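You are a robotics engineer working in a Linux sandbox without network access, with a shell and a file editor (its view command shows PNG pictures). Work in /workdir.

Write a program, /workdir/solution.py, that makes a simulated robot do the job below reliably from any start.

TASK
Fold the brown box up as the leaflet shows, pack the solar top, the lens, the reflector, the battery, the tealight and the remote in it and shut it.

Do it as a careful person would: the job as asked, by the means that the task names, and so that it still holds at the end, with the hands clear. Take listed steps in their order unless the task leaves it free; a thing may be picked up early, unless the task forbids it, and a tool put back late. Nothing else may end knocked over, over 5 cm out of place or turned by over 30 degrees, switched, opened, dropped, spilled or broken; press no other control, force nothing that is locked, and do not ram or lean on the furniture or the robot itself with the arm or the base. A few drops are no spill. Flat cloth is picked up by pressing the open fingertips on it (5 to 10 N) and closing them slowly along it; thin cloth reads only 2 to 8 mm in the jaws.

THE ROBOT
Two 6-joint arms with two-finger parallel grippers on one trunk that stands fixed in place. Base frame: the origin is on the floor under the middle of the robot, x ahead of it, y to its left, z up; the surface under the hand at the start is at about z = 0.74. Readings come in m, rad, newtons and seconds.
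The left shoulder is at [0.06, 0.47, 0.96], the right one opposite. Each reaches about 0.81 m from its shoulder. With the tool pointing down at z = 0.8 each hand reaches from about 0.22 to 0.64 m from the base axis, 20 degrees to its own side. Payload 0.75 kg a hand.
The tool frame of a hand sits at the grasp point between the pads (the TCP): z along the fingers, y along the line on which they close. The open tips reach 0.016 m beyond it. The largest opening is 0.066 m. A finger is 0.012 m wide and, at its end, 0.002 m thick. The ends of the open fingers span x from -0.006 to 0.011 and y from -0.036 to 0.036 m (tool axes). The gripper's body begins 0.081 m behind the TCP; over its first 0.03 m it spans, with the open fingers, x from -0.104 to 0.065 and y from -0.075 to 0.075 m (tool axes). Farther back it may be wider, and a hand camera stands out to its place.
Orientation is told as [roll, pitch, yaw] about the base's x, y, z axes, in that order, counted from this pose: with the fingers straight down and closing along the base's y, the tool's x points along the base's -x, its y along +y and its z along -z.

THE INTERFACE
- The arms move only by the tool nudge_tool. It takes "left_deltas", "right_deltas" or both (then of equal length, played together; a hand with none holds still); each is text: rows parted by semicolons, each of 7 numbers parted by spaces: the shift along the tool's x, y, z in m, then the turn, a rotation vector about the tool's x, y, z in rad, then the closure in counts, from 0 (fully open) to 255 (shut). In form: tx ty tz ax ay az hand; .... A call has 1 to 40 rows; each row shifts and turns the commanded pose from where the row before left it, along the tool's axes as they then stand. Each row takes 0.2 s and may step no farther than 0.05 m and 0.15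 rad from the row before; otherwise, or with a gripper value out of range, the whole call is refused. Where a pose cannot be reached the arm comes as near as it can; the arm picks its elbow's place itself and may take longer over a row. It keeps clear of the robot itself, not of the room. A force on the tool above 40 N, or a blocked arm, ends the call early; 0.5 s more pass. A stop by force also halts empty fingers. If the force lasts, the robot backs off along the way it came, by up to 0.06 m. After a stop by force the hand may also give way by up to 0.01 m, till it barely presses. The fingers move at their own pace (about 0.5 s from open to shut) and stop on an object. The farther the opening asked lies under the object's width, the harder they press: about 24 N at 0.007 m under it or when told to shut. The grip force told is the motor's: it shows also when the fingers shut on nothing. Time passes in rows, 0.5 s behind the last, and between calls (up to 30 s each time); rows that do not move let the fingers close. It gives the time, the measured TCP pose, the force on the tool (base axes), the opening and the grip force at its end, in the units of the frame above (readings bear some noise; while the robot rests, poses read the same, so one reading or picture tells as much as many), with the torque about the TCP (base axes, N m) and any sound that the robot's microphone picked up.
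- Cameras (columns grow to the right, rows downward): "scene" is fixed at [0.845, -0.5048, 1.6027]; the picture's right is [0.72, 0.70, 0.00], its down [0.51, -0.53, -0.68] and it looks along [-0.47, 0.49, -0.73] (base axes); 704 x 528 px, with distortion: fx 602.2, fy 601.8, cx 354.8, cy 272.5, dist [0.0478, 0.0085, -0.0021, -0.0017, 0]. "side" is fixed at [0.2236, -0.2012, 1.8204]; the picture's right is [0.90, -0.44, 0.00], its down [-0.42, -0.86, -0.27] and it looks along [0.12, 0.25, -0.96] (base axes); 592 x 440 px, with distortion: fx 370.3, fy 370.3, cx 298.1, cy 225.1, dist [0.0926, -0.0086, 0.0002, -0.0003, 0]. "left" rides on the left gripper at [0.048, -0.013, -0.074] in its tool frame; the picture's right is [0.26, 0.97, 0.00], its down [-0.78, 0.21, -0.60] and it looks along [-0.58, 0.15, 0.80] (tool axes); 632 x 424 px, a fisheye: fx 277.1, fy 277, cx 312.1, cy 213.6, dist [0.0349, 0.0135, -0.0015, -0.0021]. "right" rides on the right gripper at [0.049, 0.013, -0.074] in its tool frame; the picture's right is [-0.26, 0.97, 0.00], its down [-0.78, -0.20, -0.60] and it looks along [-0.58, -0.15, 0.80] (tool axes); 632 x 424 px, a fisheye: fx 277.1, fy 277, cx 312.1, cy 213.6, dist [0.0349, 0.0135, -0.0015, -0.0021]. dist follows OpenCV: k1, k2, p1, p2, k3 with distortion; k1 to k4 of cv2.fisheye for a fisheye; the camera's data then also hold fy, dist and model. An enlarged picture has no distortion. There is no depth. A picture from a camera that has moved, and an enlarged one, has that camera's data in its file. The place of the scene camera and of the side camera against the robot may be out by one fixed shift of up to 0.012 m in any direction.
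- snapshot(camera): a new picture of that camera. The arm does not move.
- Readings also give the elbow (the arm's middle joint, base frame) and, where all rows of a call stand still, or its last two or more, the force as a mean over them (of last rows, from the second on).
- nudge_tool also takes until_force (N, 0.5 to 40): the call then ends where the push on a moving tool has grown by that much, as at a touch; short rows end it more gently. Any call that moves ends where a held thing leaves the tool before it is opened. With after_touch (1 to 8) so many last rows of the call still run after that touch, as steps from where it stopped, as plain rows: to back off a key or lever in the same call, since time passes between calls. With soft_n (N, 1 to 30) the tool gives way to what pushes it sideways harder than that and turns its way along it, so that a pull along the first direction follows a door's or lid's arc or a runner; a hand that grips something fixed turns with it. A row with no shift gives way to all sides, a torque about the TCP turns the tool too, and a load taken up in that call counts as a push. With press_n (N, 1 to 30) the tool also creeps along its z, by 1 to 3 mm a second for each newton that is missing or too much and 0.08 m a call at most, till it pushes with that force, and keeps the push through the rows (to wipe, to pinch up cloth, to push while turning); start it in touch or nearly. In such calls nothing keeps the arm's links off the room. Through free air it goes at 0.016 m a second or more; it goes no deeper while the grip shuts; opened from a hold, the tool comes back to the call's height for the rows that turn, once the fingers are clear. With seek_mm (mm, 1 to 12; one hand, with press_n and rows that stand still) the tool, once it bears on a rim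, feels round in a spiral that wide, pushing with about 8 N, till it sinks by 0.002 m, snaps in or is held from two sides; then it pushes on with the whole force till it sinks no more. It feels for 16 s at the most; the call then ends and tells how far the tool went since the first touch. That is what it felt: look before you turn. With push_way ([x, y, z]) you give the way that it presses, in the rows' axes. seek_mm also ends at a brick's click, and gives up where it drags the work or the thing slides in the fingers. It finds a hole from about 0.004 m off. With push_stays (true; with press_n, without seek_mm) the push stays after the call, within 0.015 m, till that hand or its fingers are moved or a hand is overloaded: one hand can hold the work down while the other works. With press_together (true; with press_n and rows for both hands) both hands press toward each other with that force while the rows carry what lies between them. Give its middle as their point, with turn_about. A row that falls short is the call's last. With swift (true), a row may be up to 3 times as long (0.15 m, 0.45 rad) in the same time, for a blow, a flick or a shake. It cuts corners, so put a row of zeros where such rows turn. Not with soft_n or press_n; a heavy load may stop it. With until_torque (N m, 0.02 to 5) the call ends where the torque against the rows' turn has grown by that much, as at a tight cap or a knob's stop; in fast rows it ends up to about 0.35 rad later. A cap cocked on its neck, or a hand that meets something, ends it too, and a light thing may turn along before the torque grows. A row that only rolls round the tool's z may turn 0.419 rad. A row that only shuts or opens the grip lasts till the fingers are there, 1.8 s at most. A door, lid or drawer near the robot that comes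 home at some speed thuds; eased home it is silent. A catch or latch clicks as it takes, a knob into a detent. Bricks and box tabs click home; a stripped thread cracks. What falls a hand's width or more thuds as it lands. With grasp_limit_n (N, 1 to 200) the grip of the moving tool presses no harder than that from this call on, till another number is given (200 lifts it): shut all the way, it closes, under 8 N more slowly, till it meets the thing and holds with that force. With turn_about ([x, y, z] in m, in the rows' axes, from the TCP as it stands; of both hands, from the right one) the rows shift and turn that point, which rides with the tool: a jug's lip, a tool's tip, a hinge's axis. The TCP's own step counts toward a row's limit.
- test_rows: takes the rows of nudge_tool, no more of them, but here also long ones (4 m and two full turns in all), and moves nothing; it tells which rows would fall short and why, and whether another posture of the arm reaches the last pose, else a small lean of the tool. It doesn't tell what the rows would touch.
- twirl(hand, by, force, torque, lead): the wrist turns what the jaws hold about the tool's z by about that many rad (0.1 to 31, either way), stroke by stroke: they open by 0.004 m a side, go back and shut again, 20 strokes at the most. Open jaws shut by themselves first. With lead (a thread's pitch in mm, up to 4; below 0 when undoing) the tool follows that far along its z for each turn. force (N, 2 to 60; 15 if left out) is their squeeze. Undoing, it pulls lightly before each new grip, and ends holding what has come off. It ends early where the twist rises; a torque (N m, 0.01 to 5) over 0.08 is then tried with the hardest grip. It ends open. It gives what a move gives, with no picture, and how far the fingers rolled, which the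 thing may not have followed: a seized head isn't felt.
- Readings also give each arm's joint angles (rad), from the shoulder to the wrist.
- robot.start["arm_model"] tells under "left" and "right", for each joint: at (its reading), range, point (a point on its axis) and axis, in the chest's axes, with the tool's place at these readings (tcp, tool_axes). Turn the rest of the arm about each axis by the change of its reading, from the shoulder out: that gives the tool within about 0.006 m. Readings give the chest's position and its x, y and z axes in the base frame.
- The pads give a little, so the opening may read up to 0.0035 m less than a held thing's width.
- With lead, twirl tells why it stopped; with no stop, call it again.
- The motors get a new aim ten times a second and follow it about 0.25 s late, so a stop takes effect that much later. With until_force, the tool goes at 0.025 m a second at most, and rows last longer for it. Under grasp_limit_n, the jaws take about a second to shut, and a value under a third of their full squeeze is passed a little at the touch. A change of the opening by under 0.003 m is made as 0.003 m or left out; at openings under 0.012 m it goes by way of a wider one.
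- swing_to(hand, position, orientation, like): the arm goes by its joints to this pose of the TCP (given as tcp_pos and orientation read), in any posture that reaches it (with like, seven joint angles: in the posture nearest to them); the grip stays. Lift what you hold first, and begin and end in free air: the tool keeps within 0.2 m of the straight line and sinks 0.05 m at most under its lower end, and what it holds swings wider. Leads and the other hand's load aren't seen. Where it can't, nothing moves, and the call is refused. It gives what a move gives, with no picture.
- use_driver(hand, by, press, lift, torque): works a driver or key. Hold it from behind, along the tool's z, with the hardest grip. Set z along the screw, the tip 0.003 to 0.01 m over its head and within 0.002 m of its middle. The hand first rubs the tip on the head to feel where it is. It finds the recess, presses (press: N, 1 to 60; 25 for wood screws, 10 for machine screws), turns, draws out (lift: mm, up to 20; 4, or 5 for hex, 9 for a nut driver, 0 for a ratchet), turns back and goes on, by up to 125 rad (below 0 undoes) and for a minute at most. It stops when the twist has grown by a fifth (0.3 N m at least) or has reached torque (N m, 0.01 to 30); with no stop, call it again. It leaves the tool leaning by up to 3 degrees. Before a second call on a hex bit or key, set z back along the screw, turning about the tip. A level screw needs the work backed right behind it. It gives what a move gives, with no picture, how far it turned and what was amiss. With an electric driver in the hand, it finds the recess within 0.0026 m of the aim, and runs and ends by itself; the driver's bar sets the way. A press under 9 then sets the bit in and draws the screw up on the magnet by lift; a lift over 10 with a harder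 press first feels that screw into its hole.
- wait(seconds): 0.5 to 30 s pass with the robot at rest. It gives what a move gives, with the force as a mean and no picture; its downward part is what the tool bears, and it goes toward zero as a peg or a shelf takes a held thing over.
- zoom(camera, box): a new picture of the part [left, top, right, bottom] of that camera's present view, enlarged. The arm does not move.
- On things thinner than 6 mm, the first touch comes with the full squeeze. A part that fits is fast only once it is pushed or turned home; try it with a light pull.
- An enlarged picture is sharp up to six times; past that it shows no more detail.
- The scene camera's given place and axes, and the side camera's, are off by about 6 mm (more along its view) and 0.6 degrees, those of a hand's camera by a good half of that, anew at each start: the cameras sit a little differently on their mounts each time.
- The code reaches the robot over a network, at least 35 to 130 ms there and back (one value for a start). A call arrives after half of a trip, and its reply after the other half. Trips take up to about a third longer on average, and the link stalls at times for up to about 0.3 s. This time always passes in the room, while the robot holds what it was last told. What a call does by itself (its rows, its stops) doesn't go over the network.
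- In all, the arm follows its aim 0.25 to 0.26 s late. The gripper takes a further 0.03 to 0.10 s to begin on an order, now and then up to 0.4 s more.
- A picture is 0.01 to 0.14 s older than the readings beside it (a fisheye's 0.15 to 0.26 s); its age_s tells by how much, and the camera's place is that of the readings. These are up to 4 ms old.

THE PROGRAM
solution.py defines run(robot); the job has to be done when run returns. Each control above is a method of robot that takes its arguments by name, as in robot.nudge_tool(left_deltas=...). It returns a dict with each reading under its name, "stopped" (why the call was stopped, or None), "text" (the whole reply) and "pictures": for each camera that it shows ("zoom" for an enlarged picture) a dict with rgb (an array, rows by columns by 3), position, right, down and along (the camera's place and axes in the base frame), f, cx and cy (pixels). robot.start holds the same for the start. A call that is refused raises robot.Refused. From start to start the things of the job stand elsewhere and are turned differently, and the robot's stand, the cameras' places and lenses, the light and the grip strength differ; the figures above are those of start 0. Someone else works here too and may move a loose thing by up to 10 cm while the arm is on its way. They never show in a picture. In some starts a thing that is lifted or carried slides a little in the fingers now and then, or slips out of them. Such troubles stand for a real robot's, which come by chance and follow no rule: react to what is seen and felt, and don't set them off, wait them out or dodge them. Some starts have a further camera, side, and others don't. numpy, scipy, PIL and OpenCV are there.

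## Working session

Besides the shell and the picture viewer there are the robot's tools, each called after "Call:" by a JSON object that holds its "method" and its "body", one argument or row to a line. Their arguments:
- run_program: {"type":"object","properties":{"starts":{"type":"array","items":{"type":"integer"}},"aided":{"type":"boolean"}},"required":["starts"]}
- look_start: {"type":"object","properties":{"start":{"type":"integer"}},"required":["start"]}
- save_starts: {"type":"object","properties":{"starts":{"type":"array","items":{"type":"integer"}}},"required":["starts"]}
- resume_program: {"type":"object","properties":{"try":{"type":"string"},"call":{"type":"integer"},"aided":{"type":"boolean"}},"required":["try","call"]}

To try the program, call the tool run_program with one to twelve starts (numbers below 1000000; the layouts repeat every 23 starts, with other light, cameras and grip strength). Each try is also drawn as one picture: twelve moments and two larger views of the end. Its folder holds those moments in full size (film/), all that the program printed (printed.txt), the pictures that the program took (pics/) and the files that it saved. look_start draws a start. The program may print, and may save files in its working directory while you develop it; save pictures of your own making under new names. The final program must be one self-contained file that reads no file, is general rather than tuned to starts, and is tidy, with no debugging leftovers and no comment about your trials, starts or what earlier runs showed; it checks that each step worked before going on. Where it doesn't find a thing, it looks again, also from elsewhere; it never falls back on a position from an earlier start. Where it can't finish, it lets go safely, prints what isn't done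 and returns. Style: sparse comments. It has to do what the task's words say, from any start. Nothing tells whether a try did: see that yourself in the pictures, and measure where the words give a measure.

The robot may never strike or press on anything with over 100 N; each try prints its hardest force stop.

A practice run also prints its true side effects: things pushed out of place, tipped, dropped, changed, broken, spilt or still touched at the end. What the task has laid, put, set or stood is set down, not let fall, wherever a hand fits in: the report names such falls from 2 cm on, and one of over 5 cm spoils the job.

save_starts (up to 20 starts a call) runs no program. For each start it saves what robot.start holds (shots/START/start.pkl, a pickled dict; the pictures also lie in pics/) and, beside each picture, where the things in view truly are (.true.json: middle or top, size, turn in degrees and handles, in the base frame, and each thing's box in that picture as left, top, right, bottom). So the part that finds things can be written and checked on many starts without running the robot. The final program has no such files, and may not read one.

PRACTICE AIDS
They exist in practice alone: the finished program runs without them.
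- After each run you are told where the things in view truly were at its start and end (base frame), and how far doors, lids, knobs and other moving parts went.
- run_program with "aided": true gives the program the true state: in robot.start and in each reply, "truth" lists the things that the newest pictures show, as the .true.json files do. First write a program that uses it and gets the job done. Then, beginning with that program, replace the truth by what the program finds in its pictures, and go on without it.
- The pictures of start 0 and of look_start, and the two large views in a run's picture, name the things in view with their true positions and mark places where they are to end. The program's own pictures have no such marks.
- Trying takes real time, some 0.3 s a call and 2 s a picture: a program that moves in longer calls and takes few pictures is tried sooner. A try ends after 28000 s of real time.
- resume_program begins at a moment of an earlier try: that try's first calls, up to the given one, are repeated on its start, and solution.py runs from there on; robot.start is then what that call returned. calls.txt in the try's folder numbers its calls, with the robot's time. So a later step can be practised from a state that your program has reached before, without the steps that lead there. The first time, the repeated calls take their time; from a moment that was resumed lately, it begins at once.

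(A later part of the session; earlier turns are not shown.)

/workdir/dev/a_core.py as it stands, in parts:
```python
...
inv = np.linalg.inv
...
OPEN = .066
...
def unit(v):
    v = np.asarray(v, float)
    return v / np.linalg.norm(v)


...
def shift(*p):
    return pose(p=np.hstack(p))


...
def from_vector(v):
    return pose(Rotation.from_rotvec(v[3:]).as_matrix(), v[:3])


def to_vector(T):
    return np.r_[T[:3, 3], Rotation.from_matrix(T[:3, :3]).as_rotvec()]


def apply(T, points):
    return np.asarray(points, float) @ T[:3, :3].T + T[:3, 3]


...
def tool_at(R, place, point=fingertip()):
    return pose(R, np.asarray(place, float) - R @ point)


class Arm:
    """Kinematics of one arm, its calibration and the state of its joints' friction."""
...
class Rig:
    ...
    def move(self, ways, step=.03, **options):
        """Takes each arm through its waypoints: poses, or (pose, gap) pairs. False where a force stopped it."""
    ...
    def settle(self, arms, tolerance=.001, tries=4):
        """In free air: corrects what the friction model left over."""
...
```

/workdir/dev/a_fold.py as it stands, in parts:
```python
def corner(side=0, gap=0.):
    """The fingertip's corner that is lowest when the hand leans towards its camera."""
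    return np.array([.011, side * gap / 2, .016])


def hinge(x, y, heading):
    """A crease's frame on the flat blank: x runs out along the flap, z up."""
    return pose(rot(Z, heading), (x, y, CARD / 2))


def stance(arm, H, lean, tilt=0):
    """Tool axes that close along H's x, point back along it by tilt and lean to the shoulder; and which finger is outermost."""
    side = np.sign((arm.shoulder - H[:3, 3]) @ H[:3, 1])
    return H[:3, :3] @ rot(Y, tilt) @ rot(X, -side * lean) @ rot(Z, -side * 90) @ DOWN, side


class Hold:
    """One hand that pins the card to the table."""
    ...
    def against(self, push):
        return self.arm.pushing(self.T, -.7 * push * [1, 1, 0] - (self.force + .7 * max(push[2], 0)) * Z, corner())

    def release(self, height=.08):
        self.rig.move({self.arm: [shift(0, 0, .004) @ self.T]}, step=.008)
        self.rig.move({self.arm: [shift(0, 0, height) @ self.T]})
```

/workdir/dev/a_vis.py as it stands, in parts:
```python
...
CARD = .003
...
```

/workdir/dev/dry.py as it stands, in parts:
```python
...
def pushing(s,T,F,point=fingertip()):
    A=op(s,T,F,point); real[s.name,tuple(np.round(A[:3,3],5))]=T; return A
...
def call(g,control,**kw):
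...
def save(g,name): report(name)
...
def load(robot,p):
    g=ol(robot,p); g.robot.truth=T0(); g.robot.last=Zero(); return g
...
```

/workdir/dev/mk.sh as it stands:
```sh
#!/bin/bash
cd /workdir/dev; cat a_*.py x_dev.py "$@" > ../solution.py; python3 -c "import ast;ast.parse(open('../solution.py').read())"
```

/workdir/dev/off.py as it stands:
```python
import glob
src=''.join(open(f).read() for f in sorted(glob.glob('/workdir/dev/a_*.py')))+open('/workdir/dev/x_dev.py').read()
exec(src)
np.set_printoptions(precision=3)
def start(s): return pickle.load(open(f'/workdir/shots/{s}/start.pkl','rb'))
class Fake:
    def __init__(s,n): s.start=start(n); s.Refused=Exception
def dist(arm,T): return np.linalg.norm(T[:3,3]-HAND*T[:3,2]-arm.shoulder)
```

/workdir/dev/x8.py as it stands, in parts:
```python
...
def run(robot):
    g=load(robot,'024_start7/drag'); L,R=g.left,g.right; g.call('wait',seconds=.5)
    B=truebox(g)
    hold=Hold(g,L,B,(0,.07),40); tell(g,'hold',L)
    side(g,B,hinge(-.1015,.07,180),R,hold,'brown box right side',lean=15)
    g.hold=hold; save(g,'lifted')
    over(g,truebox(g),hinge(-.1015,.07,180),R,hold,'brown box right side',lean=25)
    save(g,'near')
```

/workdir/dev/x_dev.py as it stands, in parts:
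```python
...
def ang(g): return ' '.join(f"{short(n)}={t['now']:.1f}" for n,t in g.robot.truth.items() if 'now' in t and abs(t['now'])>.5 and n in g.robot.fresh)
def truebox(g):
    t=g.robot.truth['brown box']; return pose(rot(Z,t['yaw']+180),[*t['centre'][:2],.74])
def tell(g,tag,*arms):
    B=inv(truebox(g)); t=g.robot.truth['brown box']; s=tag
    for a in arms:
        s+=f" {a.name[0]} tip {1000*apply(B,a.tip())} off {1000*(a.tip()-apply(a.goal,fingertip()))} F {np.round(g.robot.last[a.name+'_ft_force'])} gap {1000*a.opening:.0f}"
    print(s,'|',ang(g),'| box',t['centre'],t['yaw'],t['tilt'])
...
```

```bash
cd /workdir/dev; sed -i 's/Hold(g,L,B,(0,.07),40)/Hold(g,L,B,(.06,.07),40)/; s/lean=15)/lean=20,al=20)/; s/lean=25)/lean=35)/' x8.py; python3 dry.py x8.py && ./mk.sh x8.py
```

```text
lifted 10 calls: hands=0.076 l.bodyz=0.037 l.fingerz=0.008 l.joint=0.148 l.leaflet=0.086 l.q4=0.618 l.reach=0.055 l.xmin=0.370 r.bodyz=0.060 r.fingerz=0.004 r.joint=0.575 r.leaflet=0.220 r.q4=0.294 r.reach=0.181 r.xmin=0.179
near 15 calls: hands=0.013 l.bodyz=0.037 l.fingerz=0.008 l.joint=0.139 l.leaflet=0.086 l.q4=0.620 l.reach=0.059 l.xmin=0.401 r.bodyz=0.054 r.fingerz=0.014 r.joint=0.412 r.leaflet=0.189 r.q4=0.130 r.reach=0.133 r.xmin=0.192
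```

Call:
{"method": "resume_program", "body": {
  "try": "024_start7",
  "call": 64,
  "aided": true
}}

```text
start 7: the program ran to its end; ended at 186 s after 50 calls; force stops 0; side effects: spares box is still touched; picture: runs/027_start7/film.png
truly, at the start (base frame, m): brown box middle [0.462, -0.051, 0.741], turned -179.0 degrees; solar top middle [0.328, 0.237, 0.75], turned 12.0 degrees; brown box inside top [0.462, -0.053, 0.743], turned -179.0 degrees; lens middle [0.311, 0.319, 0.751], turned 13.0 degrees; reflector middle [0.423, 0.219, 0.752], turned 0.0 degrees; battery middle [0.46, 0.361, 0.748], turned 7.0 degrees; tealight middle [0.532, 0.234, 0.753], turned 45.0 degrees; remote middle [0.632, 0.242, 0.748], turned 14.0 degrees; brown box right front ear middle [0.332, 0.079, 0.741], turned to -0.0 degrees (shut 90.0, open 0.0); brown box right side middle [0.335, -0.054, 0.741], turned to 0.0 degrees (shut 90.0, open 0.0); brown box inner wall middle [0.458, 0.138, 0.741], turned to 0.0 degrees (shut 90.0, open 0.0); brown box wall top middle [0.459, 0.11, 0.741], turned to -0.0 degrees (shut 90.0, open 0.0); brown box front wall middle [0.459, 0.081, 0.741], turned to -0.0 degrees (shut 90.0, open 0.0); brown box right back ear middle [0.337, -0.185, 0.741], turned to 0.0 degrees (shut 90.0, open 0.0); brown box left front ear middle [0.586, 0.084, 0.741], turned to -0.0 degrees (shut 90.0, open 0.0); brown box back wall middle [0.464, -0.184, 0.741], turned to -0.0 degrees (shut 90.0, open 0.0)
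truly, at the end (base frame, m): brown box middle [0.418, -0.086, 0.741], turned 180.0 degrees; solar top middle [0.328, 0.237, 0.75], turned 12.0 degrees; brown box inside top [0.418, -0.087, 0.743], turned 180.0 degrees; lens middle [0.311, 0.319, 0.751], turned 13.0 degrees; reflector middle [0.423, 0.219, 0.752], turned 0.0 degrees; battery middle [0.46, 0.361, 0.748], turned 7.0 degrees; tealight middle [0.532, 0.234, 0.753], turned 45.0 degrees; remote middle [0.632, 0.242, 0.748], turned 14.0 degrees; brown box front wall middle [0.418, 0.047, 0.742], turned to 0.1 degrees (shut 90.0, open 0.0); brown box left front ear middle [0.545, 0.046, 0.742], turned to 0.1 degrees (shut 90.0, open 0.0); brown box left side middle [0.545, -0.086, 0.742], turned to 0.1 degrees (shut 90.0, open 0.0); brown box wall top middle [0.418, 0.075, 0.742], turned to 0.1 degrees (shut 90.0, open 0.0); brown box inner wall middle [0.419, 0.104, 0.742], turned to 0.0 degrees (shut 90.0, open 0.0); brown box right side middle [0.29, -0.085, 0.742], turned to 0.3 degrees (shut 90.0, open 0.0); brown box right front ear middle [0.291, 0.047, 0.742], turned to 0.0 degrees (shut 90.0, open 0.0); brown box back wall middle [0.417, -0.218, 0.741], turned to 0.0 degrees (shut 90.0, open 0.0)
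truly, parts that move: brown box right front ear turns from 90 (shut) to 0 (open) degrees: -0 at the start, -0 to -0 on the way, 0 at the end; brown box right side turns from 90 (shut) to 0 (open) degrees: 0 at the start, 0 to 7.2 on the way, 0.3 at the end; brown box inner wall turns from 90 (shut) to 0 (open) degrees: 0 at the start, 0 to 0 on the way, 0 at the end; brown box wall top turns from 90 (shut) to 0 (open) degrees: -0 at the start, -0 to 0.1 on the way, 0.1 at the end; brown box front wall turns from 90 (shut) to 0 (open) degrees: -0 at the start, -0 to 0.1 on the way, 0.1 at the end; brown box right back ear turns from 90 (shut) to 0 (open) degrees: 0 at the start, 0 to 0 on the way, 0 at the end; brown box left front ear turns from 90 (shut) to 0 (open) degrees: -0 at the start, -0 to 0.1 on the way, 0.1 at the end; brown box back wall turns from 90 (shut) to 0 (open) degrees: -0 at the start, -0 to -0 on the way, 0 at the end
hold l tip [58.1 67.7  2.5] off [ 15.  -15.7  37.5] F [-3.  2. 22.] gap 20 |  | box [0.422, -0.088, 0.741] -178.0 0
in [50.4  0.9 -2.8] [-10. -10.   4.]  [0.42, -0.087] -178.0
 a 7.0 Ft 3.1 e 0.7 -0.1 [50.8 -2.   3.3] [ -3.   5. -11.] Nside=7.0 [0.42, -0.086] -179.0
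released [59.5  1.8  2.5] [ 5. 10. -7.]  [0.421, -0.087] -179.0
in [49.7  0.5 -2.3] [-11. -12.   5.]  [0.42, -0.086] -179.0
 a 7.0 Ft 2.8 e 1.4 0.4 [50.7 -1.7  4.4] [ -6.   1. -10.] Nside=7.2 [0.419, -0.085] -179.0
 a 14.0 Ft -1.1 e -19.0 10.0 [27.4  4.4 14.9] [ 1. -0. -7.]  [0.416, -0.085] -179.0
released [59.4  0.9 13.6] [ 5. 12. -7.]  [0.419, -0.087] -179.0
in [52.1 -0.3 -3.4] [-11.  -9.   8.]  [0.418, -0.086] -179.0
 a 7.0 Ft 3.4 e 0.9 -0.7 [52.7 -3.2  2.1] [ -4.   6. -11.] Nside=6.8 [0.417, -0.084] -180.0
 a 14.0 Ft -1.3 e -19.5 11.5 [28.9  3.3 15.2] [ 1.  3. -9.]  [0.416, -0.084] -180.0
released [59.9  0.6 12.6] [ 4. 11. -8.]  [0.418, -0.086] -180.0
in [51.4 -0.1 -2.8] [ -9. -10.  10.]  [0.417, -0.085] -180.0
 a 7.0 Ft 4.2 e 1.0 -2.2 [52.3 -1.3  1.2] [ -2.   4. -11.] Nside=5.5 [0.417, -0.085] 180.0
 a 14.0 Ft 0.5 e -13.0 9.4 [35.   0.8 15.3] [ 0.  0. -9.]  [0.417, -0.085] 180.0
released [60.   0.  13.6] [ 4. 11. -7.]  [0.417, -0.085] 180.0
saved lifted call 95
 a 32 F 9.1 e -8.7 9.5 [27.4  7.7 23.2] [-2.  1. -7.]  [0.417, -0.085] 180.0
 a 44 F 6.6 e -7.6 8.3 [22.1 11.4 29.2] [-6. -7.  4.]  [0.417, -0.085] 180.0
 a 56 F 4.7 e -6.0 6.4 [17.2 13.2 34.1] [-7. -7.  3.]  [0.417, -0.085] 180.0
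 a 68 F 3.8 e -5.9 6.8 [ 9.4 13.2 37.3] [-7. -8.  3.]  [0.417, -0.085] 180.0
 a 80 F 2.7 e -5.0 4.5 [ 3.8 13.3 38.9] [-8. -9.  3.]  [0.417, -0.085] 180.0
 a 92 F 2.7 e -5.2 4.6 [-4.5 14.6 38.7] [-8. -9.  3.]  [0.417, -0.085] 180.0
 a 104 F 2.7 e -4.0 5.3 [-13.3  15.1  37.9] [-8. -8.  3.]  [0.417, -0.085] 180.0
 a 116 F 2.3 e -4.8 4.9 [-20.2  15.9  33.8] [-7. -8.  3.]  [0.417, -0.085] 180.0
 a 128 F 2.2 e -4.3 5.8 [-27.8  17.6  28.6] [-8. -8.  3.]  [0.417, -0.085] 180.0
 a 140 F 1.5 e -3.9 5.1 [-33.1  16.9  23. ] [-8. -7.  4.]  [0.417, -0.085] 180.0
 a 150 F 0.9 e -2.5 5.9 [-38.2  17.8  16.9] [-8. -7.  4.]  [0.417, -0.085] 180.0
held [-39.3  16.5  17. ] [-4. -4.  2.]  [0.417, -0.086] 180.0
rest [32.9 13.4 31. ] [ 8.  9. -6.]  [0.418, -0.086] 180.0
saved near call 114
```

```bash
cd /workdir/dev
sed -i 's/-.7 \* push \* \[1, 1, 0\]/-.45 * push * [1, 1, 0]/' a_fold.py
cat > x9.py <<'EOF'
def polar(a): return np.array([np.cos(np.radians(a)),0,np.sin(np.radians(a))])
def state(g): b=g.robot.truth['brown box']; return f"{ang(g)} box {b['centre']} {b['yaw']} {b['tilt']}"
def biglift(g,H,arm,hold,reach,lean,al,Fn,top,floor=True):
    R0,s=stance(arm,H,lean,al); P=corner(s,OPEN)
    def where(): return apply(inv(H)@arm.now,P)
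    def push(steps,step=.003,R=R0):
        F=[H[:3,:3]@np.array(f,float) for p,f in steps]
        return g.move({arm:[arm.pushing(tool_at(R,apply(H,p),P),f,P) for (p,_),f in zip(steps,F)],hold.arm:[hold.against(f) for f in F]},step=step)
    def t(tag): print(tag,1000*where(),np.round(g.robot.last[arm.name+'_ft_force']),state(g))
    g.move({arm:[(tool_at(R0,apply(H,[reach+.008,0,.06]),P),OPEN)]})
    g.move({arm:[tool_at(R0,apply(H,[reach+.006,0,.004]),P)]},step=.01)
    push([([reach+.006,0,-.0015],[0,0,-4])]); z0=where()[2]; t('down')
    push([([reach,0,z0],[-Fn,0,-2])]); t('in'); p0=where(); a=0
    def at(a,k=1): return p0+reach*(polar(a)-X),k*(-Fn*polar(a)+(.5+.04*a)*polar(a+90))
    while a<top:
        steps=[at(a+2),at(a+5)]; a+=5
        push(steps,step=.006); e=where()-steps[-1][0]; t(f' a {a} e {1000*e@polar(a):.1f} {1000*e@polar(a+90):.1f}')
        if e@polar(a)<-.012: break
    g.call('wait',seconds=5)
    push([at(b,.7) for b in np.arange(a,0,-5)]+[at(2,.3),(p0+[.01,0,.008],[0,0,0])],step=.01); t('released')
    g.move({arm:[shift(0,0,.05)@arm.goal]})
def run(robot):
    g=load(robot,'024_start7/drag'); L,R=g.left,g.right; g.call('wait',seconds=.5)
    B=truebox(g); y=-.015
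    hold=Hold(g,R,B,(.125,y),30); tell(g,'hold',R)
    biglift(g,B@hinge(.1015,y,180),L,hold,.253,35,15,15,40)
    hold.release(.05); print(state(g)); save(g,'one')
    B=truebox(g)
    hold=Hold(g,L,B,(-.125,y),35); tell(g,'hold',L)
    biglift(g,B@hinge(-.1015,y,0),R,hold,.251,35,10,8,45)
    hold.release(.05); print(state(g)); save(g,'two')
EOF
python3 dry.py x9.py && ./mk.sh x9.py
```

```text
one 21 calls: hands=0.095 l.bodyz=0.043 l.fingerz=0.004 l.joint=0.337 l.leaflet=0.212 l.q4=0.171 l.reach=0.062 l.xmin=0.189 r.bodyz=0.054 r.fingerz=0.009 r.joint=0.099 r.leaflet=0.020 r.q4=0.725 r.reach=0.039 r.xmin=0.363
two 21 calls: hands=0.103 l.bodyz=0.046 l.fingerz=0.008 l.joint=0.253 l.leaflet=0.270 l.q4=0.381 l.reach=0.083 l.xmin=0.219 r.bodyz=0.048 r.fingerz=0.004 r.joint=0.023 r.leaflet=0.001 r.q4=1.050 r.reach=0.017 r.xmin=0.477
```

Call:
{"method": "resume_program", "body": {
  "try": "024_start7",
  "call": 64,
  "aided": true
}}

```text
start 7: the program ran to its end; ended at 172 s after 37 calls; force stops 0; side effects: none; picture: runs/028_start7/film.png
truly, at the start (base frame, m): brown box middle [0.462, -0.051, 0.741], turned -179.0 degrees; solar top middle [0.328, 0.237, 0.75], turned 12.0 degrees; brown box inside top [0.462, -0.053, 0.743], turned -179.0 degrees; lens middle [0.311, 0.319, 0.751], turned 13.0 degrees; reflector middle [0.423, 0.219, 0.752], turned 0.0 degrees; battery middle [0.46, 0.361, 0.748], turned 7.0 degrees; tealight middle [0.532, 0.234, 0.753], turned 45.0 degrees; remote middle [0.632, 0.242, 0.748], turned 14.0 degrees; brown box right front ear middle [0.332, 0.079, 0.741], turned to -0.0 degrees (shut 90.0, open 0.0); brown box right side middle [0.335, -0.054, 0.741], turned to 0.0 degrees (shut 90.0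, open 0.0); brown box inner wall middle [0.458, 0.138, 0.741], turned to 0.0 degrees (shut 90.0, open 0.0); brown box wall top middle [0.459, 0.11, 0.741], turned to -0.0 degrees (shut 90.0, open 0.0); brown box front wall middle [0.459, 0.081, 0.741], turned to -0.0 degrees (shut 90.0, open 0.0); brown box right back ear middle [0.337, -0.185, 0.741], turned to 0.0 degrees (shut 90.0, open 0.0); brown box left front ear middle [0.586, 0.084, 0.741], turned to -0.0 degrees (shut 90.0, open 0.0); brown box back wall middle [0.464, -0.184, 0.741], turned to -0.0 degrees (shut 90.0, open 0.0)
truly, at the end (base frame, m): brown box middle [0.421, -0.095, 0.741], turned -179.0 degrees; solar top middle [0.328, 0.237, 0.75], turned 12.0 degrees; brown box inside top [0.421, -0.097, 0.743], turned -179.0 degrees; lens middle [0.311, 0.319, 0.751], turned 13.0 degrees; reflector middle [0.423, 0.219, 0.752], turned 0.0 degrees; battery middle [0.46, 0.361, 0.748], turned 7.0 degrees; tealight middle [0.532, 0.234, 0.753], turned 45.0 degrees; remote middle [0.632, 0.242, 0.748], turned 14.0 degrees; brown box right side middle [0.295, -0.096, 0.745], turned to 8.2 degrees (shut 90.0, open 0.0); brown box left side middle [0.549, -0.094, 0.742], turned to 0.2 degrees (shut 90.0, open 0.0); brown box right back ear middle [0.296, -0.228, 0.745], turned to 0.4 degrees (shut 90.0, open 0.0); brown box left back ear middle [0.55, -0.226, 0.742], turned to -0.0 degrees (shut 90.0, open 0.0); brown box right front ear middle [0.293, 0.036, 0.745], turned to 0.2 degrees (shut 90.0, open 0.0); brown box left front ear middle [0.547, 0.039, 0.742], turned to -0.0 degrees (shut 90.0, open 0.0); leaflet middle [0.739, -0.095, 0.873], turned -90.0 degrees; brown box back wall middle [0.423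, -0.227, 0.741], turned to -0.0 degrees (shut 90.0, open 0.0)
truly, parts that move: brown box right front ear turns from 90 (shut) to 0 (open) degrees: -0 at the start, -0 to 0.2 on the way, 0.2 at the end; brown box right side turns from 90 (shut) to 0 (open) degrees: 0 at the start, -0.1 to 36.8 on the way, 8.2 at the end; brown box inner wall turns from 90 (shut) to 0 (open) degrees: 0 at the start, 0 to 0 on the way, 0 at the end; brown box wall top turns from 90 (shut) to 0 (open) degrees: -0 at the start, -0 to 0.1 on the way, 0 at the end; brown box front wall turns from 90 (shut) to 0 (open) degrees: -0 at the start, -0 to 1 on the way, 0.1 at the end; brown box right back ear turns from 90 (shut) to 0 (open) degrees: 0 at the start, 0 to 0.4 on the way, 0.4 at the end; brown box left front ear turns from 90 (shut) to 0 (open) degrees: -0 at the start, -0.1 to 0.1 on the way, -0 at the end; brown box back wall turns from 90 (shut) to 0 (open) degrees: -0 at the start, -0 to 11.8 on the way, -0 at the end
hold r tip [123.9 -14.9   2.1] off [16.5  9.7 34.7] F [-3. -2. 25.] gap 20 |  | box [0.422, -0.088, 0.741] -178.0 0
down [258.6  -4.6  -1.3] [ 0.  0. 11.]  box [0.422, -0.088, 0.741] -178.0 0
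in [224.9  -3.1  11. ] [-2.  4. -1.]  box [0.42, -0.089, 0.741] -178.0 0
 a 5 e -29.3 9.9 [193.9  -7.4  40.3] [  6. -10.  -8.]  box [0.42, -0.089, 0.741] -178.0 0
released [236.4  -4.8  20.1] [  6. -14.  -5.]  box [0.421, -0.089, 0.741] -178.0 0
 box [0.422, -0.088, 0.742] -178.0 0
saved one call 79
hold l tip [-131.5  -16.5    4.9] off [  6.3 -21.3  39.6] F [ 1.  2. 27.] gap 20 |  | box [0.422, -0.088, 0.741] -178.0 0
down [256.8  -3.7  -3.1] [-16.  -8.  11.]  box [0.422, -0.088, 0.741] -178.0 0
in [252.2  -5.   -3.4] [16.  7. -2.]  box [0.422, -0.088, 0.741] -178.0 0
 a 5 e -2.2 -8.3 [249.8 -12.   10. ] [21.  9. -8.] bwall=1.0 Nside=3.0 box [0.42, -0.093, 0.747] -179.0 3
 a 10 e -2.2 -6.1 [247.3 -12.1  33.8] [25.  9. -6.] bwall=2.6 Fside=1.9 Nside=8.0 box [0.419, -0.093, 0.756] -179.0 8
 a 15 e -1.7 -5.5 [243.4 -12.9  55.8] [25. 10. -6.] fwall=0.6 bwall=3.9 Fside=3.5 Nside=12.8 box [0.417, -0.093, 0.764] -179.0 13
 a 20 e -1.0 -5.2 [237.8 -12.1  77.2] [22.  9. -3.] fwall=0.6 bwall=5.2 Fside=4.4 Nside=17.2 box [0.415, -0.093, 0.772] -179.0 17
 a 25 e -0.1 -3.9 [230.2 -12.5  99.1] [24. 10. -2.] fwall=0.6 bwall=6.6 Fside=4.6 Nside=22.3 box [0.412, -0.093, 0.781] -179.0 23
 a 30 e -0.1 -2.7 [219.8 -12.7 119.7] [24.  9. -0.] fwall=0.8 bwall=8.3 Fside=5.0 Nside=27.5 box [0.408, -0.094, 0.789] -179.0 28
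 a 35 e -0.7 -2.9 [207.8 -12.1 137.7] [23. 10.  3.] fwall=1.0 bwall=10.0 Fside=5.4 Nside=32.3 box [0.404, -0.094, 0.797] -179.0 33
 a 40 e -0.1 -4.6 [196.3 -12.2 154.3] [22.  8.  3.] fwall=1.0 bwall=11.8 Fside=5.7 Nside=36.8 box [0.399, -0.094, 0.803] -179.0 37
 a 45 e -19.2 -3.0 [167.2  -3.2 158.3] [15. 10. -2.] bwall=0.6 Nside=3.2 box [0.421, -0.094, 0.747] -180.0 3
released [264.6  -6.9   3.4] [-21.  -9.   5.] Nside=0.9 box [0.421, -0.094, 0.743] -180.0 1
Nside=8.2 box [0.421, -0.095, 0.741] -179.0 0
saved two call 101
```

```bash
cd /workdir/dev
cat > x10.py <<'EOF'
def polar(a): return np.array([np.cos(np.radians(a)),0,np.sin(np.radians(a))])
def state(g): b=g.robot.truth['brown box']; return f"{ang(g)} box {b['centre']} {b['yaw']} {b['tilt']}"
def drag(g,B,G,spots):
    T=lambda a,C,z=CARD: tool_at(stance(a,C,25)[0],apply(C,[*spots[a],z]),corner())
    g.move({a:[(T(a,B,.05),.02)] for a in spots}); g.move({a:[T(a,B,.008)] for a in spots},step=.015); g.settle(list(spots),.002)
    v=to_vector(inv(B)@G); way=unit(G[:3,3]-B[:3,3]); F=-12*Z+4*way
    g.move({a:[a.pushing(T(a,B),-12*Z,corner())] for a in spots},step=.005)
    g.move({a:[a.pushing(T(a,B@from_vector(v*t)),F,corner()) for t in (.1,.5,1)] for a in spots},step=.008); tell(g,'drag',*spots)
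    g.move({a:[shift(0,0,.004)@a.now,shift(0,0,.05)@a.now] for a in spots},step=.01)
def biglift(g,H,arm,hold,reach,lean,al,Fn,top,floor=True):
    R0,s=stance(arm,H,lean,al); P=corner(s,OPEN)
    def where(): return apply(inv(H)@arm.now,P)
    def push(steps,step=.003,R=R0):
        F=[H[:3,:3]@np.array(f,float) for p,f in steps]
        return g.move({arm:[arm.pushing(tool_at(R,apply(H,p),P),f,P) for (p,_),f in zip(steps,F)],hold.arm:[hold.against(f) for f in F]},step=step)
    def t(tag): print(tag,1000*where(),state(g))
    g.move({arm:[(tool_at(R0,apply(H,[reach+.008,0,.06]),P),OPEN)]})
    g.move({arm:[tool_at(R0,apply(H,[reach+.006,0,.004]),P)]},step=.01)
    if floor:
        push([([reach+.005,0,-.0015],[0,0,-5])]); z0=where()[2]; t('down')
        push([([reach-.002,0,z0],[-4,0,-5])]); t('touch')
    else:
        z0=0; push([([reach+.005,0,z0],[0,0,0])]); g.settle([arm]); push([([reach-.003,0,z0],[-2,0,0])]); t('touch')
    p0=where(); push([(p0,[-Fn,0,-3*floor])]); t('in'); p0=where(); a=0
    def at(a,k=1): return p0+reach*(polar(a)-X),k*(-Fn*polar(a)+(.5+.04*a)*polar(a+90))
    while a<top:
        steps=[at(a+2),at(a+5),at(a+10)]; a+=10
        push(steps,step=.006); e=where()-steps[-1][0]; t(f' a {a} e {1000*e@polar(a):.1f} {1000*e@polar(a+90):.1f}')
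        if e@polar(a)<-.012: break
    g.call('wait',seconds=5)
    low=max(.5*(a-15),3)
    push([at(b,.6) for b in np.linspace(a,low,5)]+[(at(low)[0]+[.015,0,0],[0,0,0])],step=.01); t('released')
    g.move({arm:[shift(0,0,.03)@arm.goal]})
def squeeze(g,B,y,starts,top=150,reach=.05,al=8,lean=35):
    Hs={g.left:B@hinge(-.1015,y+.01,180),g.right:B@hinge(.1015,y-.01,0)}; u=polar(83-al); d=.007
    def place(a):
        if a<83-al: e=reach*polar(a)-.0015*polar(a+90); return e-u*min(d,e[2]/u[2])
        return (reach-d)*polar(a)-.0015*polar(a+90)
    gap=lambda a: np.interp(a,[30,60],[OPEN,.025])
    def T(arm,a,out=0):
        R,s=stance(arm,Hs[arm],lean,al); P=corner(s,gap(a)); return tool_at(R,apply(Hs[arm],place(a)+out*X),P),P
    def where(arm,a): return apply(inv(Hs[arm])@arm.now,T(arm,a)[1])
    def t(tag): print(tag,*[f"{1000*where(m,a)} {np.round(g.robot.last[m.name+'_ft_force'])}" for m in Hs],state(g))
    a=starts
    g.move({m:[(shift(0,0,.05)@T(m,a,.008)[0],OPEN),T(m,a,.008)[0]] for m in Hs},step=.015); g.settle(list(Hs),.0015); extra={m:0 for m in Hs}
    g.move({m:[T(m,a)[0]] for m in Hs},step=.004); t('touch')
    while a<top:
        ways={m:[] for m in Hs}
        for _ in range(2):
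            a=min(a+6,top)
            for m in Hs:
                Ta,P=T(m,a); size=extra[m]+3+.17*a; way=polar(a+90) if a>90 else -X/np.sin(np.radians(max(a,25)))
                ways[m].append((m.pushing(Ta,Hs[m][:3,:3]@way*size,P),gap(a)))
        ok=g.move(ways,step=.005); e={m:(where(m,a)-place(a))@polar(a+90) for m in Hs}
        for m in Hs: extra[m]-=400*(e[m] if a>115 else np.mean(list(e.values())))
        t(f' a {a} F {size:.0f} e {1000*np.array(list(e.values()))}')
        if not ok: break
    g.call('wait',seconds=12); t('held')
    g.move({m:[T(m,b)[0] for b in np.arange(a,75,-10)]+[T(m,80,.008)[0],shift(0,0,.05)@T(m,80,.008)[0]] for m in Hs},step=.008); t('rest')
def run(robot):
    g=load(robot,'024_start7/drag'); L,R=g.left,g.right; g.call('wait',seconds=.5)
    drag(g,truebox(g),shift(.395,-.09,.74),{L:(0,.13),R:(0,-.22)}); print(state(g))
    B=truebox(g); y=-.015
    hold=Hold(g,L,B,(-.122,y),35); tell(g,'hold',L)
    biglift(g,B@hinge(-.1015,y,0),R,hold,.253,30,12,11,40)
    hold.release(.05); print(state(g)); save(g,'one')
    B=truebox(g)
    hold=Hold(g,R,B,(.122,y),30); tell(g,'hold',R)
    biglift(g,B@hinge(.1015,y,180),L,hold,.252,35,8,6,40,False)
    hold.release(.05); print(state(g)); save(g,'two')
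    squeeze(g,truebox(g),y,10); save(g,'sides')
EOF
python3 dry.py x10.py .395,-.09,0 && ./mk.sh x10.py
```

```text
<string>:25: RuntimeWarning: invalid value encountered in divide
end 4 calls: hands=0.227 l.bodyz=0.062 l.fingerz=0.009 l.joint=0.418 l.leaflet=0.176 l.q4=0.545 l.reach=0.109 l.xmin=0.319 r.bodyz=0.062 r.fingerz=0.009 r.joint=0.706 r.leaflet=0.176 r.q4=0.595 r.reach=0.254 r.xmin=0.319
Traceback (most recent call last):
  File "/workdir/dev/dry.py", line 49, in <module>
    with contextlib.redirect_stdout(io.StringIO()): run(Fake(7))
                                                    ~~~^^^^^^^^^
  File "<string>", line 62, in run
  File "<string>", line 8, in drag
  File "/workdir/dev/dry.py", line 22, in pushing
    A=op(s,T,F,point); real[s.name,tuple(np.round(A[:3,3],5))]=T; return A
  File "<string>", line 137, in pushing
  File "<string>", line 104, in true
  File "<string>", line 100, in forward
  File "scipy/spatial/transform/_rotation.pyx", line 2692, in scipy.spatial.transform._rotation.Rotation.__mul__
  File "scipy/spatial/transform/_rotation.pyx", line 870, in scipy.spatial.transform._rotation.Rotation.__init__
ValueError: Found zero norm quaternions in `quat`.
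```

```bash
cd /workdir/dev; python3 dry.py x10.py .397,-.088,1 && ./mk.sh x10.py
```

```text
one 23 calls: hands=0.106 l.bodyz=0.046 l.fingerz=0.008 l.joint=0.284 l.leaflet=0.176 l.q4=0.346 l.reach=0.093 l.xmin=0.198 r.bodyz=0.056 r.fingerz=0.005 r.joint=0.091 r.leaflet=0.025 r.q4=0.600 r.reach=0.026 r.xmin=0.319
two 17 calls: hands=0.096 l.bodyz=0.045 l.fingerz=0.006 l.joint=0.351 l.leaflet=0.291 l.q4=0.217 l.reach=0.062 l.xmin=0.182 r.bodyz=0.054 r.fingerz=0.009 r.joint=0.207 r.leaflet=0.049 r.q4=0.867 r.reach=0.066 r.xmin=0.444
sides 16 calls: hands=0.056 l.bodyz=0.045 l.fingerz=0.006 l.joint=0.295 l.leaflet=0.252 l.q4=0.190 l.reach=0.089 l.xmin=0.181 r.bodyz=0.049 r.fingerz=0.006 r.joint=0.193 r.leaflet=0.030 r.q4=0.911 r.reach=0.055 r.xmin=0.385
```

Call:
{"method": "resume_program", "body": {
  "try": "024_start7",
  "call": 64,
  "aided": true
}}

```text
start 7: the program ran to its end; ended at 223 s after 66 calls; force stops 0; side effects: none; picture: runs/029_start7/film.png
truly, at the start (base frame, m): brown box middle [0.462, -0.051, 0.741], turned -179.0 degrees; solar top middle [0.328, 0.237, 0.75], turned 12.0 degrees; brown box inside top [0.462, -0.053, 0.743], turned -179.0 degrees; lens middle [0.311, 0.319, 0.751], turned 13.0 degrees; reflector middle [0.423, 0.219, 0.752], turned 0.0 degrees; battery middle [0.46, 0.361, 0.748], turned 7.0 degrees; tealight middle [0.532, 0.234, 0.753], turned 45.0 degrees; remote middle [0.632, 0.242, 0.748], turned 14.0 degrees; brown box right front ear middle [0.332, 0.079, 0.741], turned to -0.0 degrees (shut 90.0, open 0.0); brown box right side middle [0.335, -0.054, 0.741], turned to 0.0 degrees (shut 90.0, open 0.0); brown box inner wall middle [0.458, 0.138, 0.741], turned to 0.0 degrees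 (shut 90.0, open 0.0); brown box wall top middle [0.459, 0.11, 0.741], turned to -0.0 degrees (shut 90.0, open 0.0); brown box front wall middle [0.459, 0.081, 0.741], turned to -0.0 degrees (shut 90.0, open 0.0); brown box right back ear middle [0.337, -0.185, 0.741], turned to 0.0 degrees (shut 90.0, open 0.0); brown box left front ear middle [0.586, 0.084, 0.741], turned to -0.0 degrees (shut 90.0, open 0.0); brown box back wall middle [0.464, -0.184, 0.741], turned to -0.0 degrees (shut 90.0, open 0.0)
truly, at the end (base frame, m): brown box middle [0.34, -0.097, 0.742], turned -180.0 degrees; solar top middle [0.328, 0.237, 0.75], turned 12.0 degrees; brown box inside top [0.34, -0.099, 0.743], turned -180.0 degrees; lens middle [0.311, 0.319, 0.751], turned 13.0 degrees; reflector middle [0.423, 0.219, 0.752], turned 0.0 degrees; battery middle [0.46, 0.361, 0.748], turned 7.0 degrees; tealight middle [0.532, 0.234, 0.753], turned 45.0 degrees; remote middle [0.632, 0.242, 0.748], turned 14.0 degrees; brown box right side middle [0.226, -0.098, 0.764], turned to 60.6 degrees (shut 90.0, open 0.0); brown box left side middle [0.465, -0.097, 0.751], turned to 22.4 degrees (shut 90.0, open 0.0); brown box left back ear middle [0.465, -0.229, 0.752], turned to 0.6 degrees (shut 90.0, open 0.0); brown box right back ear middle [0.226, -0.229, 0.764], turned to 0.6 degrees (shut 90.0, open 0.0); brown box right front ear middle [0.225, 0.035, 0.764], turned to 0.1 degrees (shut 90.0, open 0.0); brown box front wall middle [0.339, 0.035, 0.742], turned to -0.1 degrees (shut 90.0, open 0.0); brown box back wall middle [0.34, -0.23, 0.742], turned to -0.1 degrees (shut 90.0, open 0.0); brown box left front ear middle [0.464, 0.036, 0.751], turned to 0.0 degrees (shut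 90.0, open 0.0)
truly, parts that move: brown box right front ear turns from 90 (shut) to 0 (open) degrees: -0 at the start, -0 to 0.1 on the way, 0.1 at the end; brown box right side turns from 90 (shut) to 0 (open) degrees: 0 at the start, 0 to 115.2 on the way, 60.6 at the end; brown box inner wall turns from 90 (shut) to 0 (open) degrees: 0 at the start, 0 to 0 on the way, 0 at the end; brown box wall top turns from 90 (shut) to 0 (open) degrees: -0 at the start, -0 to 0.2 on the way, 0.2 at the end; brown box front wall turns from 90 (shut) to 0 (open) degrees: -0 at the start, -0.1 to 1.4 on the way, -0.1 at the end; brown box right back ear turns from 90 (shut) to 0 (open) degrees: 0 at the start, 0 to 0.8 on the way, 0.6 at the end; brown box left front ear turns from 90 (shut) to 0 (open) degrees: -0 at the start, -0.2 to 0.1 on the way, 0 at the end; brown box back wall turns from 90 (shut) to 0 (open) degrees: -0 at the start, -0.2 to 12.3 on the way, -0.1 at the end
.8 box [0.402, -0.096, 0.741] 179.0 0
saved two call 113
touch [48.9 -0.6 -0.7] [-6. 10.  5.] [47.5 -0.9 -3. ] [17.  6. -8.] fwall=0.7 Nside=13.4 Nbear=0.8 Fside=13.6 Fbear=0.8 box [0.401, -0.096, 0.741] 179.0 0
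 a 22 F 7 e [-3.  -2.1] [52.2  8.7 10.2] [-5. -5. -9.] [34.6 -5.5  4. ] [22.  6. -5.] Nside=27.0 Nbear=0.8 Fside=23.0 Fbear=0.8 box [0.392, -0.103, 0.741] 180.0 0
 a 34 F 10 e [-6.9 -0.8] [49.1  7.5 17.4] [-4. -6. -9.] [30.1 -8.  12. ] [20.  6. -7.] Nside=35.1 Nbear=0.8 Fside=32.2 Fbear=0.8 box [0.391, -0.103, 0.742] 179.0 0
 a 46 F 13 e [-2.4  2. ] [38.2  8.9 29. ] [ -2. -10.  -9.] [21.8 -9.5 18.4] [14.  2. -7.] Nside=55.1 Nbear=0.8 Fside=42.7 Fbear=0.7 box [0.389, -0.104, 0.741] 179.0 0
 a 58 F 16 e [1.7 7.3] [24.   6.2 34.8] [ -2. -10.  -9.] [10.  -6.9 23.1] [20.  5. -7.] Nside=84.0 Nbear=0.8 Fside=47.2 Fbear=0.7 box [0.381, -0.101, 0.743] 179.0 1
 a 70 F 16 e [ 1.6 12. ] [15.4  6.7 40.9] [-8.  2. -3.] [-0.4 -5.9 27.6] [21.  6. -7.] Nside=115.2 Nbear=0.8 Fside=48.2 Fbear=0.7 box [0.37, -0.101, 0.749] 179.0 1
 a 82 F 15 e [34.2 29. ] [-26.3  -5.5  47.5] [-5.  7.  2.] [-23.7   8.2  29.4] [14.  8. -6.] Nside=60.6 Fside=22.4 Fbear=0.6 box [0.34, -0.097, 0.742] -180.0 0
 a 94 F 4 e [ 9.8 11.9] [-11.4  -2.3  43.8] [-7. 11.  3.] [-12.8   2.5  34.4] [16.  7. -6.] Nside=60.6 Nbear=0.6 Fside=22.4 Fbear=0.6 box [0.34, -0.097, 0.742] -180.0 0
 a 106 F 2 e [3.6 7.6] [-14.1  -2.6  41.7] [-6. 11.  3.] [-16.4   1.1  35.1] [14.  7. -7.] Nside=60.6 Nbear=0.6 Fside=22.4 Fbear=0.6 box [0.34, -0.097, 0.742] -180.0 0
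 a 118 F 2 e [3.4 7.6] [-22.   -2.1  37.3] [-7. 11.  4.] [-24.1   0.5  32.2] [15.  8. -6.] Nside=60.6 Nbear=0.6 Fside=22.4 Fbear=0.6 box [0.34, -0.097, 0.742] -180.0 0
 a 130 F 1 e [4.5 5.7] [-28.8  -3.6  29.7] [-8. 10.  4.] [-30.    0.6  29.2] [13.  6. -7.] Nside=60.6 Fside=22.4 Fbear=0.6 box [0.34, -0.097, 0.742] -180.0 0
 a 142 F 1 e [4.  7.3] [-34.1  -3.1  23.5] [-7. 12.  4.] [-37.1   0.5  21.6] [ 4.  2. -0.] Nside=60.6 Fside=22.4 Fbear=0.6 box [0.34, -0.097, 0.742] -180.0 0
 a 150 F -1 e [3.5 4. ] [-36.8  -1.4  18.9] [-8. 11.  5.] [-38.4   0.9  19.3] [ 7.  3. -1.] Nside=60.6 Nbear=0.6 Fside=22.4 Fbear=0.6 box [0.34, -0.097, 0.742] -180.0 0
held [-37.5  -1.7  17.5] [-3.  3.  2.] [-39.7   1.2  19.2] [ 2.  1. -2.] Nside=60.6 Nbear=0.6 Fside=22.4 Fbear=0.6 box [0.34, -0.097, 0.742] -180.0 0
rest [18.5 -1.9 86.5] [ 2. -3. -7.] [14.6  0.2 88.3] [ 2.  2. -7.] Nside=60.6 Nbear=0.6 Fside=22.4 Fbear=0.6 box [0.34, -0.097, 0.742] -180.0 0
saved sides call 130
```

```bash
cd /workdir; head -26 runs/029_start7/printed.txt
```

```text
drag l tip [ -3.2 129.4   3.4] off [18.2 -2.4 18.3] F [11. -7.  7.] gap 20 r tip [ -15.2 -218.8    3.4] off [9.4 2.1 8.4] F [11.  2.  4.] gap 21 |  | box [0.402, -0.087, 0.742] -179.0 0
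 box [0.402, -0.087, 0.742] -179.0 0
hold l tip [-124.4  -15.9    5.4] off [  9.9 -20.4  38.9] F [-4.  9. 26.] gap 20 |  | box [0.402, -0.087, 0.741] -179.0 0
down [255.   -0.3  -3.8]  box [0.402, -0.087, 0.741] -179.0 0
touch [252.8  -1.9  -3.6]  box [0.402, -0.088, 0.741] -180.0 0
in [251.2  -6.2  -4.3]  box [0.4, -0.091, 0.742] 180.0 0
 a 10 e -3.1 -3.3 [244.9 -15.   35.8] bwall=2.7 Nside=8.3 Fside=2.1 box [0.396, -0.096, 0.756] 179.0 8
 a 20 e -3.2 -4.0 [234.3 -14.8  77.4] fwall=0.7 bwall=5.2 Nside=17.5 Fside=4.8 box [0.392, -0.096, 0.772] 178.0 18
 a 30 e -1.6 -1.9 [216.9 -14.1 119.7] fwall=1.2 bwall=8.3 Nside=27.5 Fside=5.2 box [0.385, -0.096, 0.789] 178.0 28
 a 40 e -2.3 0.9 [189.7 -12.4 157.5] fwall=1.4 bwall=12.2 Nside=37.8 Fside=6.3 box [0.375, -0.096, 0.804] 178.0 38
released [257.9  -5.4  51.7] Nside=2.2 Nbear=0.8 box [0.397, -0.097, 0.745] 178.0 2
Nside=8.9 Nbear=0.8 box [0.398, -0.098, 0.741] 178.0 0
saved one call 93
hold r tip [118.1 -14.1   2.7] off [13.7  9.6 31. ] F [-10.  -5.  25.] gap 19 | Nside=8.9 Nbear=0.8 | box [0.398, -0.098, 0.741] 178.0 0
touch [250.5   0.3   0.7] Nside=9.6 Nbear=0.8 box [0.398, -0.098, 0.741] 178.0 0
in [250.3   2.6   2.3] Nside=12.7 Nbear=0.8 box [0.398, -0.098, 0.741] 178.0 0
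 a 10 e -2.9 -5.6 [244.5   2.4  40. ] bwall=2.5 Nside=16.1 Nbear=0.8 Fside=7.7 box [0.399, -0.098, 0.755] 178.0 8
 a 20 e -4.4 -7.3 [233.5   1.4  80.1] fwall=0.6 bwall=4.8 Nside=19.1 Nbear=0.8 Fside=16.0 box [0.402, -0.098, 0.77] 178.0 16
 a 30 e -5.3 -8.3 [216.1   1.1 118.4] fwall=0.6 bwall=7.5 Nside=20.9 Nbear=0.8 Fside=25.0 box [0.408, -0.098, 0.785] 178.0 25
 a 40 e -6.1 -2.0 [187.9  -0.3 158.8] fwall=0.6 bwall=11.4 Nside=20.8 Nbear=0.8 Fside=36.0 box [0.418, -0.098, 0.802] 178.0 36
released [260.4   0.2  52.1] fwall=1.3 bwall=1.4 Nside=13.8 Nbear=0.8 Fside=7.8 Fbear=0.8 box [0.399, -0.098, 0.755] 179.0 8
fwall=0.7 Nside=13.7 Nbear=0.8 Fside=13.4 Fbear=0.8 box [0.402, -0.096, 0.741] 179.0 0
saved two call 113
touch [48.9 -0.6 -0.7] [-6. 10.  5.] [47.5 -0.9 -3. ] [17.  6. -8.] fwall=0.7 Nside=13.4 Nbear=0.8 Fside=13.6 Fbear=0.8 box [0.401, -0.096, 0.741] 179.0 0
 a 22 F 7 e [-3.  -2.1] [52.2  8.7 10.2] [-5. -5. -9.] [34.6 -5.5  4. ] [22.  6. -5.] Nside=27.0 Nbear=0.8 Fside=23.0 Fbear=0.8 box [0.392, -0.103, 0.741] 180.0 0
 a 34 F 10 e [-6.9 -0.8] [49.1  7.5 17.4] [-4. -6. -9.] [30.1 -8.  12. ] [20.  6. -7.] Nside=35.1 Nbear=0.8 Fside=32.2 Fbear=0.8 box [0.391, -0.103, 0.742] 179.0 0
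```

```bash
cd /workdir/dev
cat >> x_dev.py <<'EOF'
def polar(a): return np.array([np.cos(np.radians(a)),0,np.sin(np.radians(a))])
def state(g): b=g.robot.truth['brown box']; return f"{ang(g)} box {b['centre'][:2]} {b['yaw']}"+(f" tilt {b['tilt']}" if b['tilt'] else '')
ARMLOG=[]
_read=Arm.read
def _logread(s,r):
    _read(s,r)
    if hasattr(s,'sent'): ARMLOG.append((s.name,s.sent,s.q,s.reading,r[s.name+'_ft_force'],r[s.name+'_ft_torque'],s.way))
Arm.read=_logread
def savelog(): pickle.dump(ARMLOG,open('armlog.pkl','wb'))
EOF
cat > x11.py <<'EOF'
def over(g,H,arm,hold,a,top=150,reach=.05,al=8,lean=35,stiff=1.):
    u=polar(83-al); d=.008
    def place(a):
        if a<83-al: e=reach*polar(a)-.0015*polar(a+90); return e-u*min(d,e[2]/u[2])
        return (reach-d)*polar(a)-.0015*polar(a+90)
    gap=lambda a: np.interp(a,[30,60],[OPEN,.025])
    R,s=stance(arm,H,lean,al); P=lambda a: corner(s,gap(a))
    def T(a,out=0*X): return tool_at(R,apply(H,place(a)+out),P(a))
    def where(): return apply(inv(H)@arm.now,corner(s,arm.opening))
    def t(tag): print(tag,1000*where(),np.round(g.robot.last[arm.name+'_ft_force']),np.round(g.robot.last[hold.arm.name+'_ft_force']),state(g))
    g.move({arm:[(shift(0,0,.05)@T(a,.008*X),OPEN),T(a,.008*X)]},step=.015); g.settle([arm],.0015); bias=0*X
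    g.move({arm:[T(a)]},step=.004); t('touch')
    while a<top:
        ways={arm:[],hold.arm:[]}
        for _ in range(2):
            a=min(a+5,top); F=H[:3,:3]@polar(a+90)*stiff*(2.5+.14*a)
            ways[arm].append((arm.pushing(T(a,bias),F,P(a)),gap(a))); ways[hold.arm].append(hold.against(F))
        ok=g.move(ways,step=.005); e=where()-place(a); bias=bias-.6*e
        t(f' a {a} e {1000*e@polar(a):.1f} {1000*e@polar(a+90):.1f} b {1000*bias@polar(a):.1f} {1000*bias[1]:.1f} {1000*bias@polar(a+90):.1f}')
        if not ok: break
    g.call('wait',seconds=12); t('held')
    g.move({arm:[T(b) for b in np.arange(a,75,-10)]+[T(80,.008*X),shift(0,0,.05)@T(80,.008*X)],hold.arm:[hold.against(0*Z)]},step=.008); t('rest')
def run(robot):
    g=load(robot,'029_start7/two'); L,R=g.left,g.right; g.call('wait',seconds=.5); y=-.005
    B=truebox(g); hold=Hold(g,L,B,(-.06,y),35,27); tell(g,'hold',L)
    over(g,B@hinge(.1015,y,0),R,hold,12); hold.release(.09); save(g,'far')
    B=truebox(g); hold=Hold(g,R,B,(.055,y),30,27); tell(g,'hold',R)
    over(g,B@hinge(-.1015,y,180),L,hold,12); hold.release(.09); save(g,'sides'); savelog()
EOF
python3 dry.py x11.py .402,-.096,-1 && ./mk.sh x11.py
```

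```text
far 24 calls: hands=0.028 l.bodyz=0.046 l.fingerz=0.008 l.joint=0.175 l.leaflet=0.223 l.q4=0.420 l.reach=0.063 l.xmin=0.216 r.bodyz=0.049 r.fingerz=0.007 r.joint=0.183 r.leaflet=0.028 r.q4=0.887 r.reach=0.052 r.xmin=0.388
sides 23 calls: hands=0.013 l.bodyz=0.046 l.fingerz=0.007 l.joint=0.277 l.leaflet=0.246 l.q4=0.224 l.reach=0.063 l.xmin=0.188 r.bodyz=0.054 r.fingerz=0.009 r.joint=0.351 r.leaflet=0.113 r.q4=0.673 r.reach=0.120 r.xmin=0.380
```

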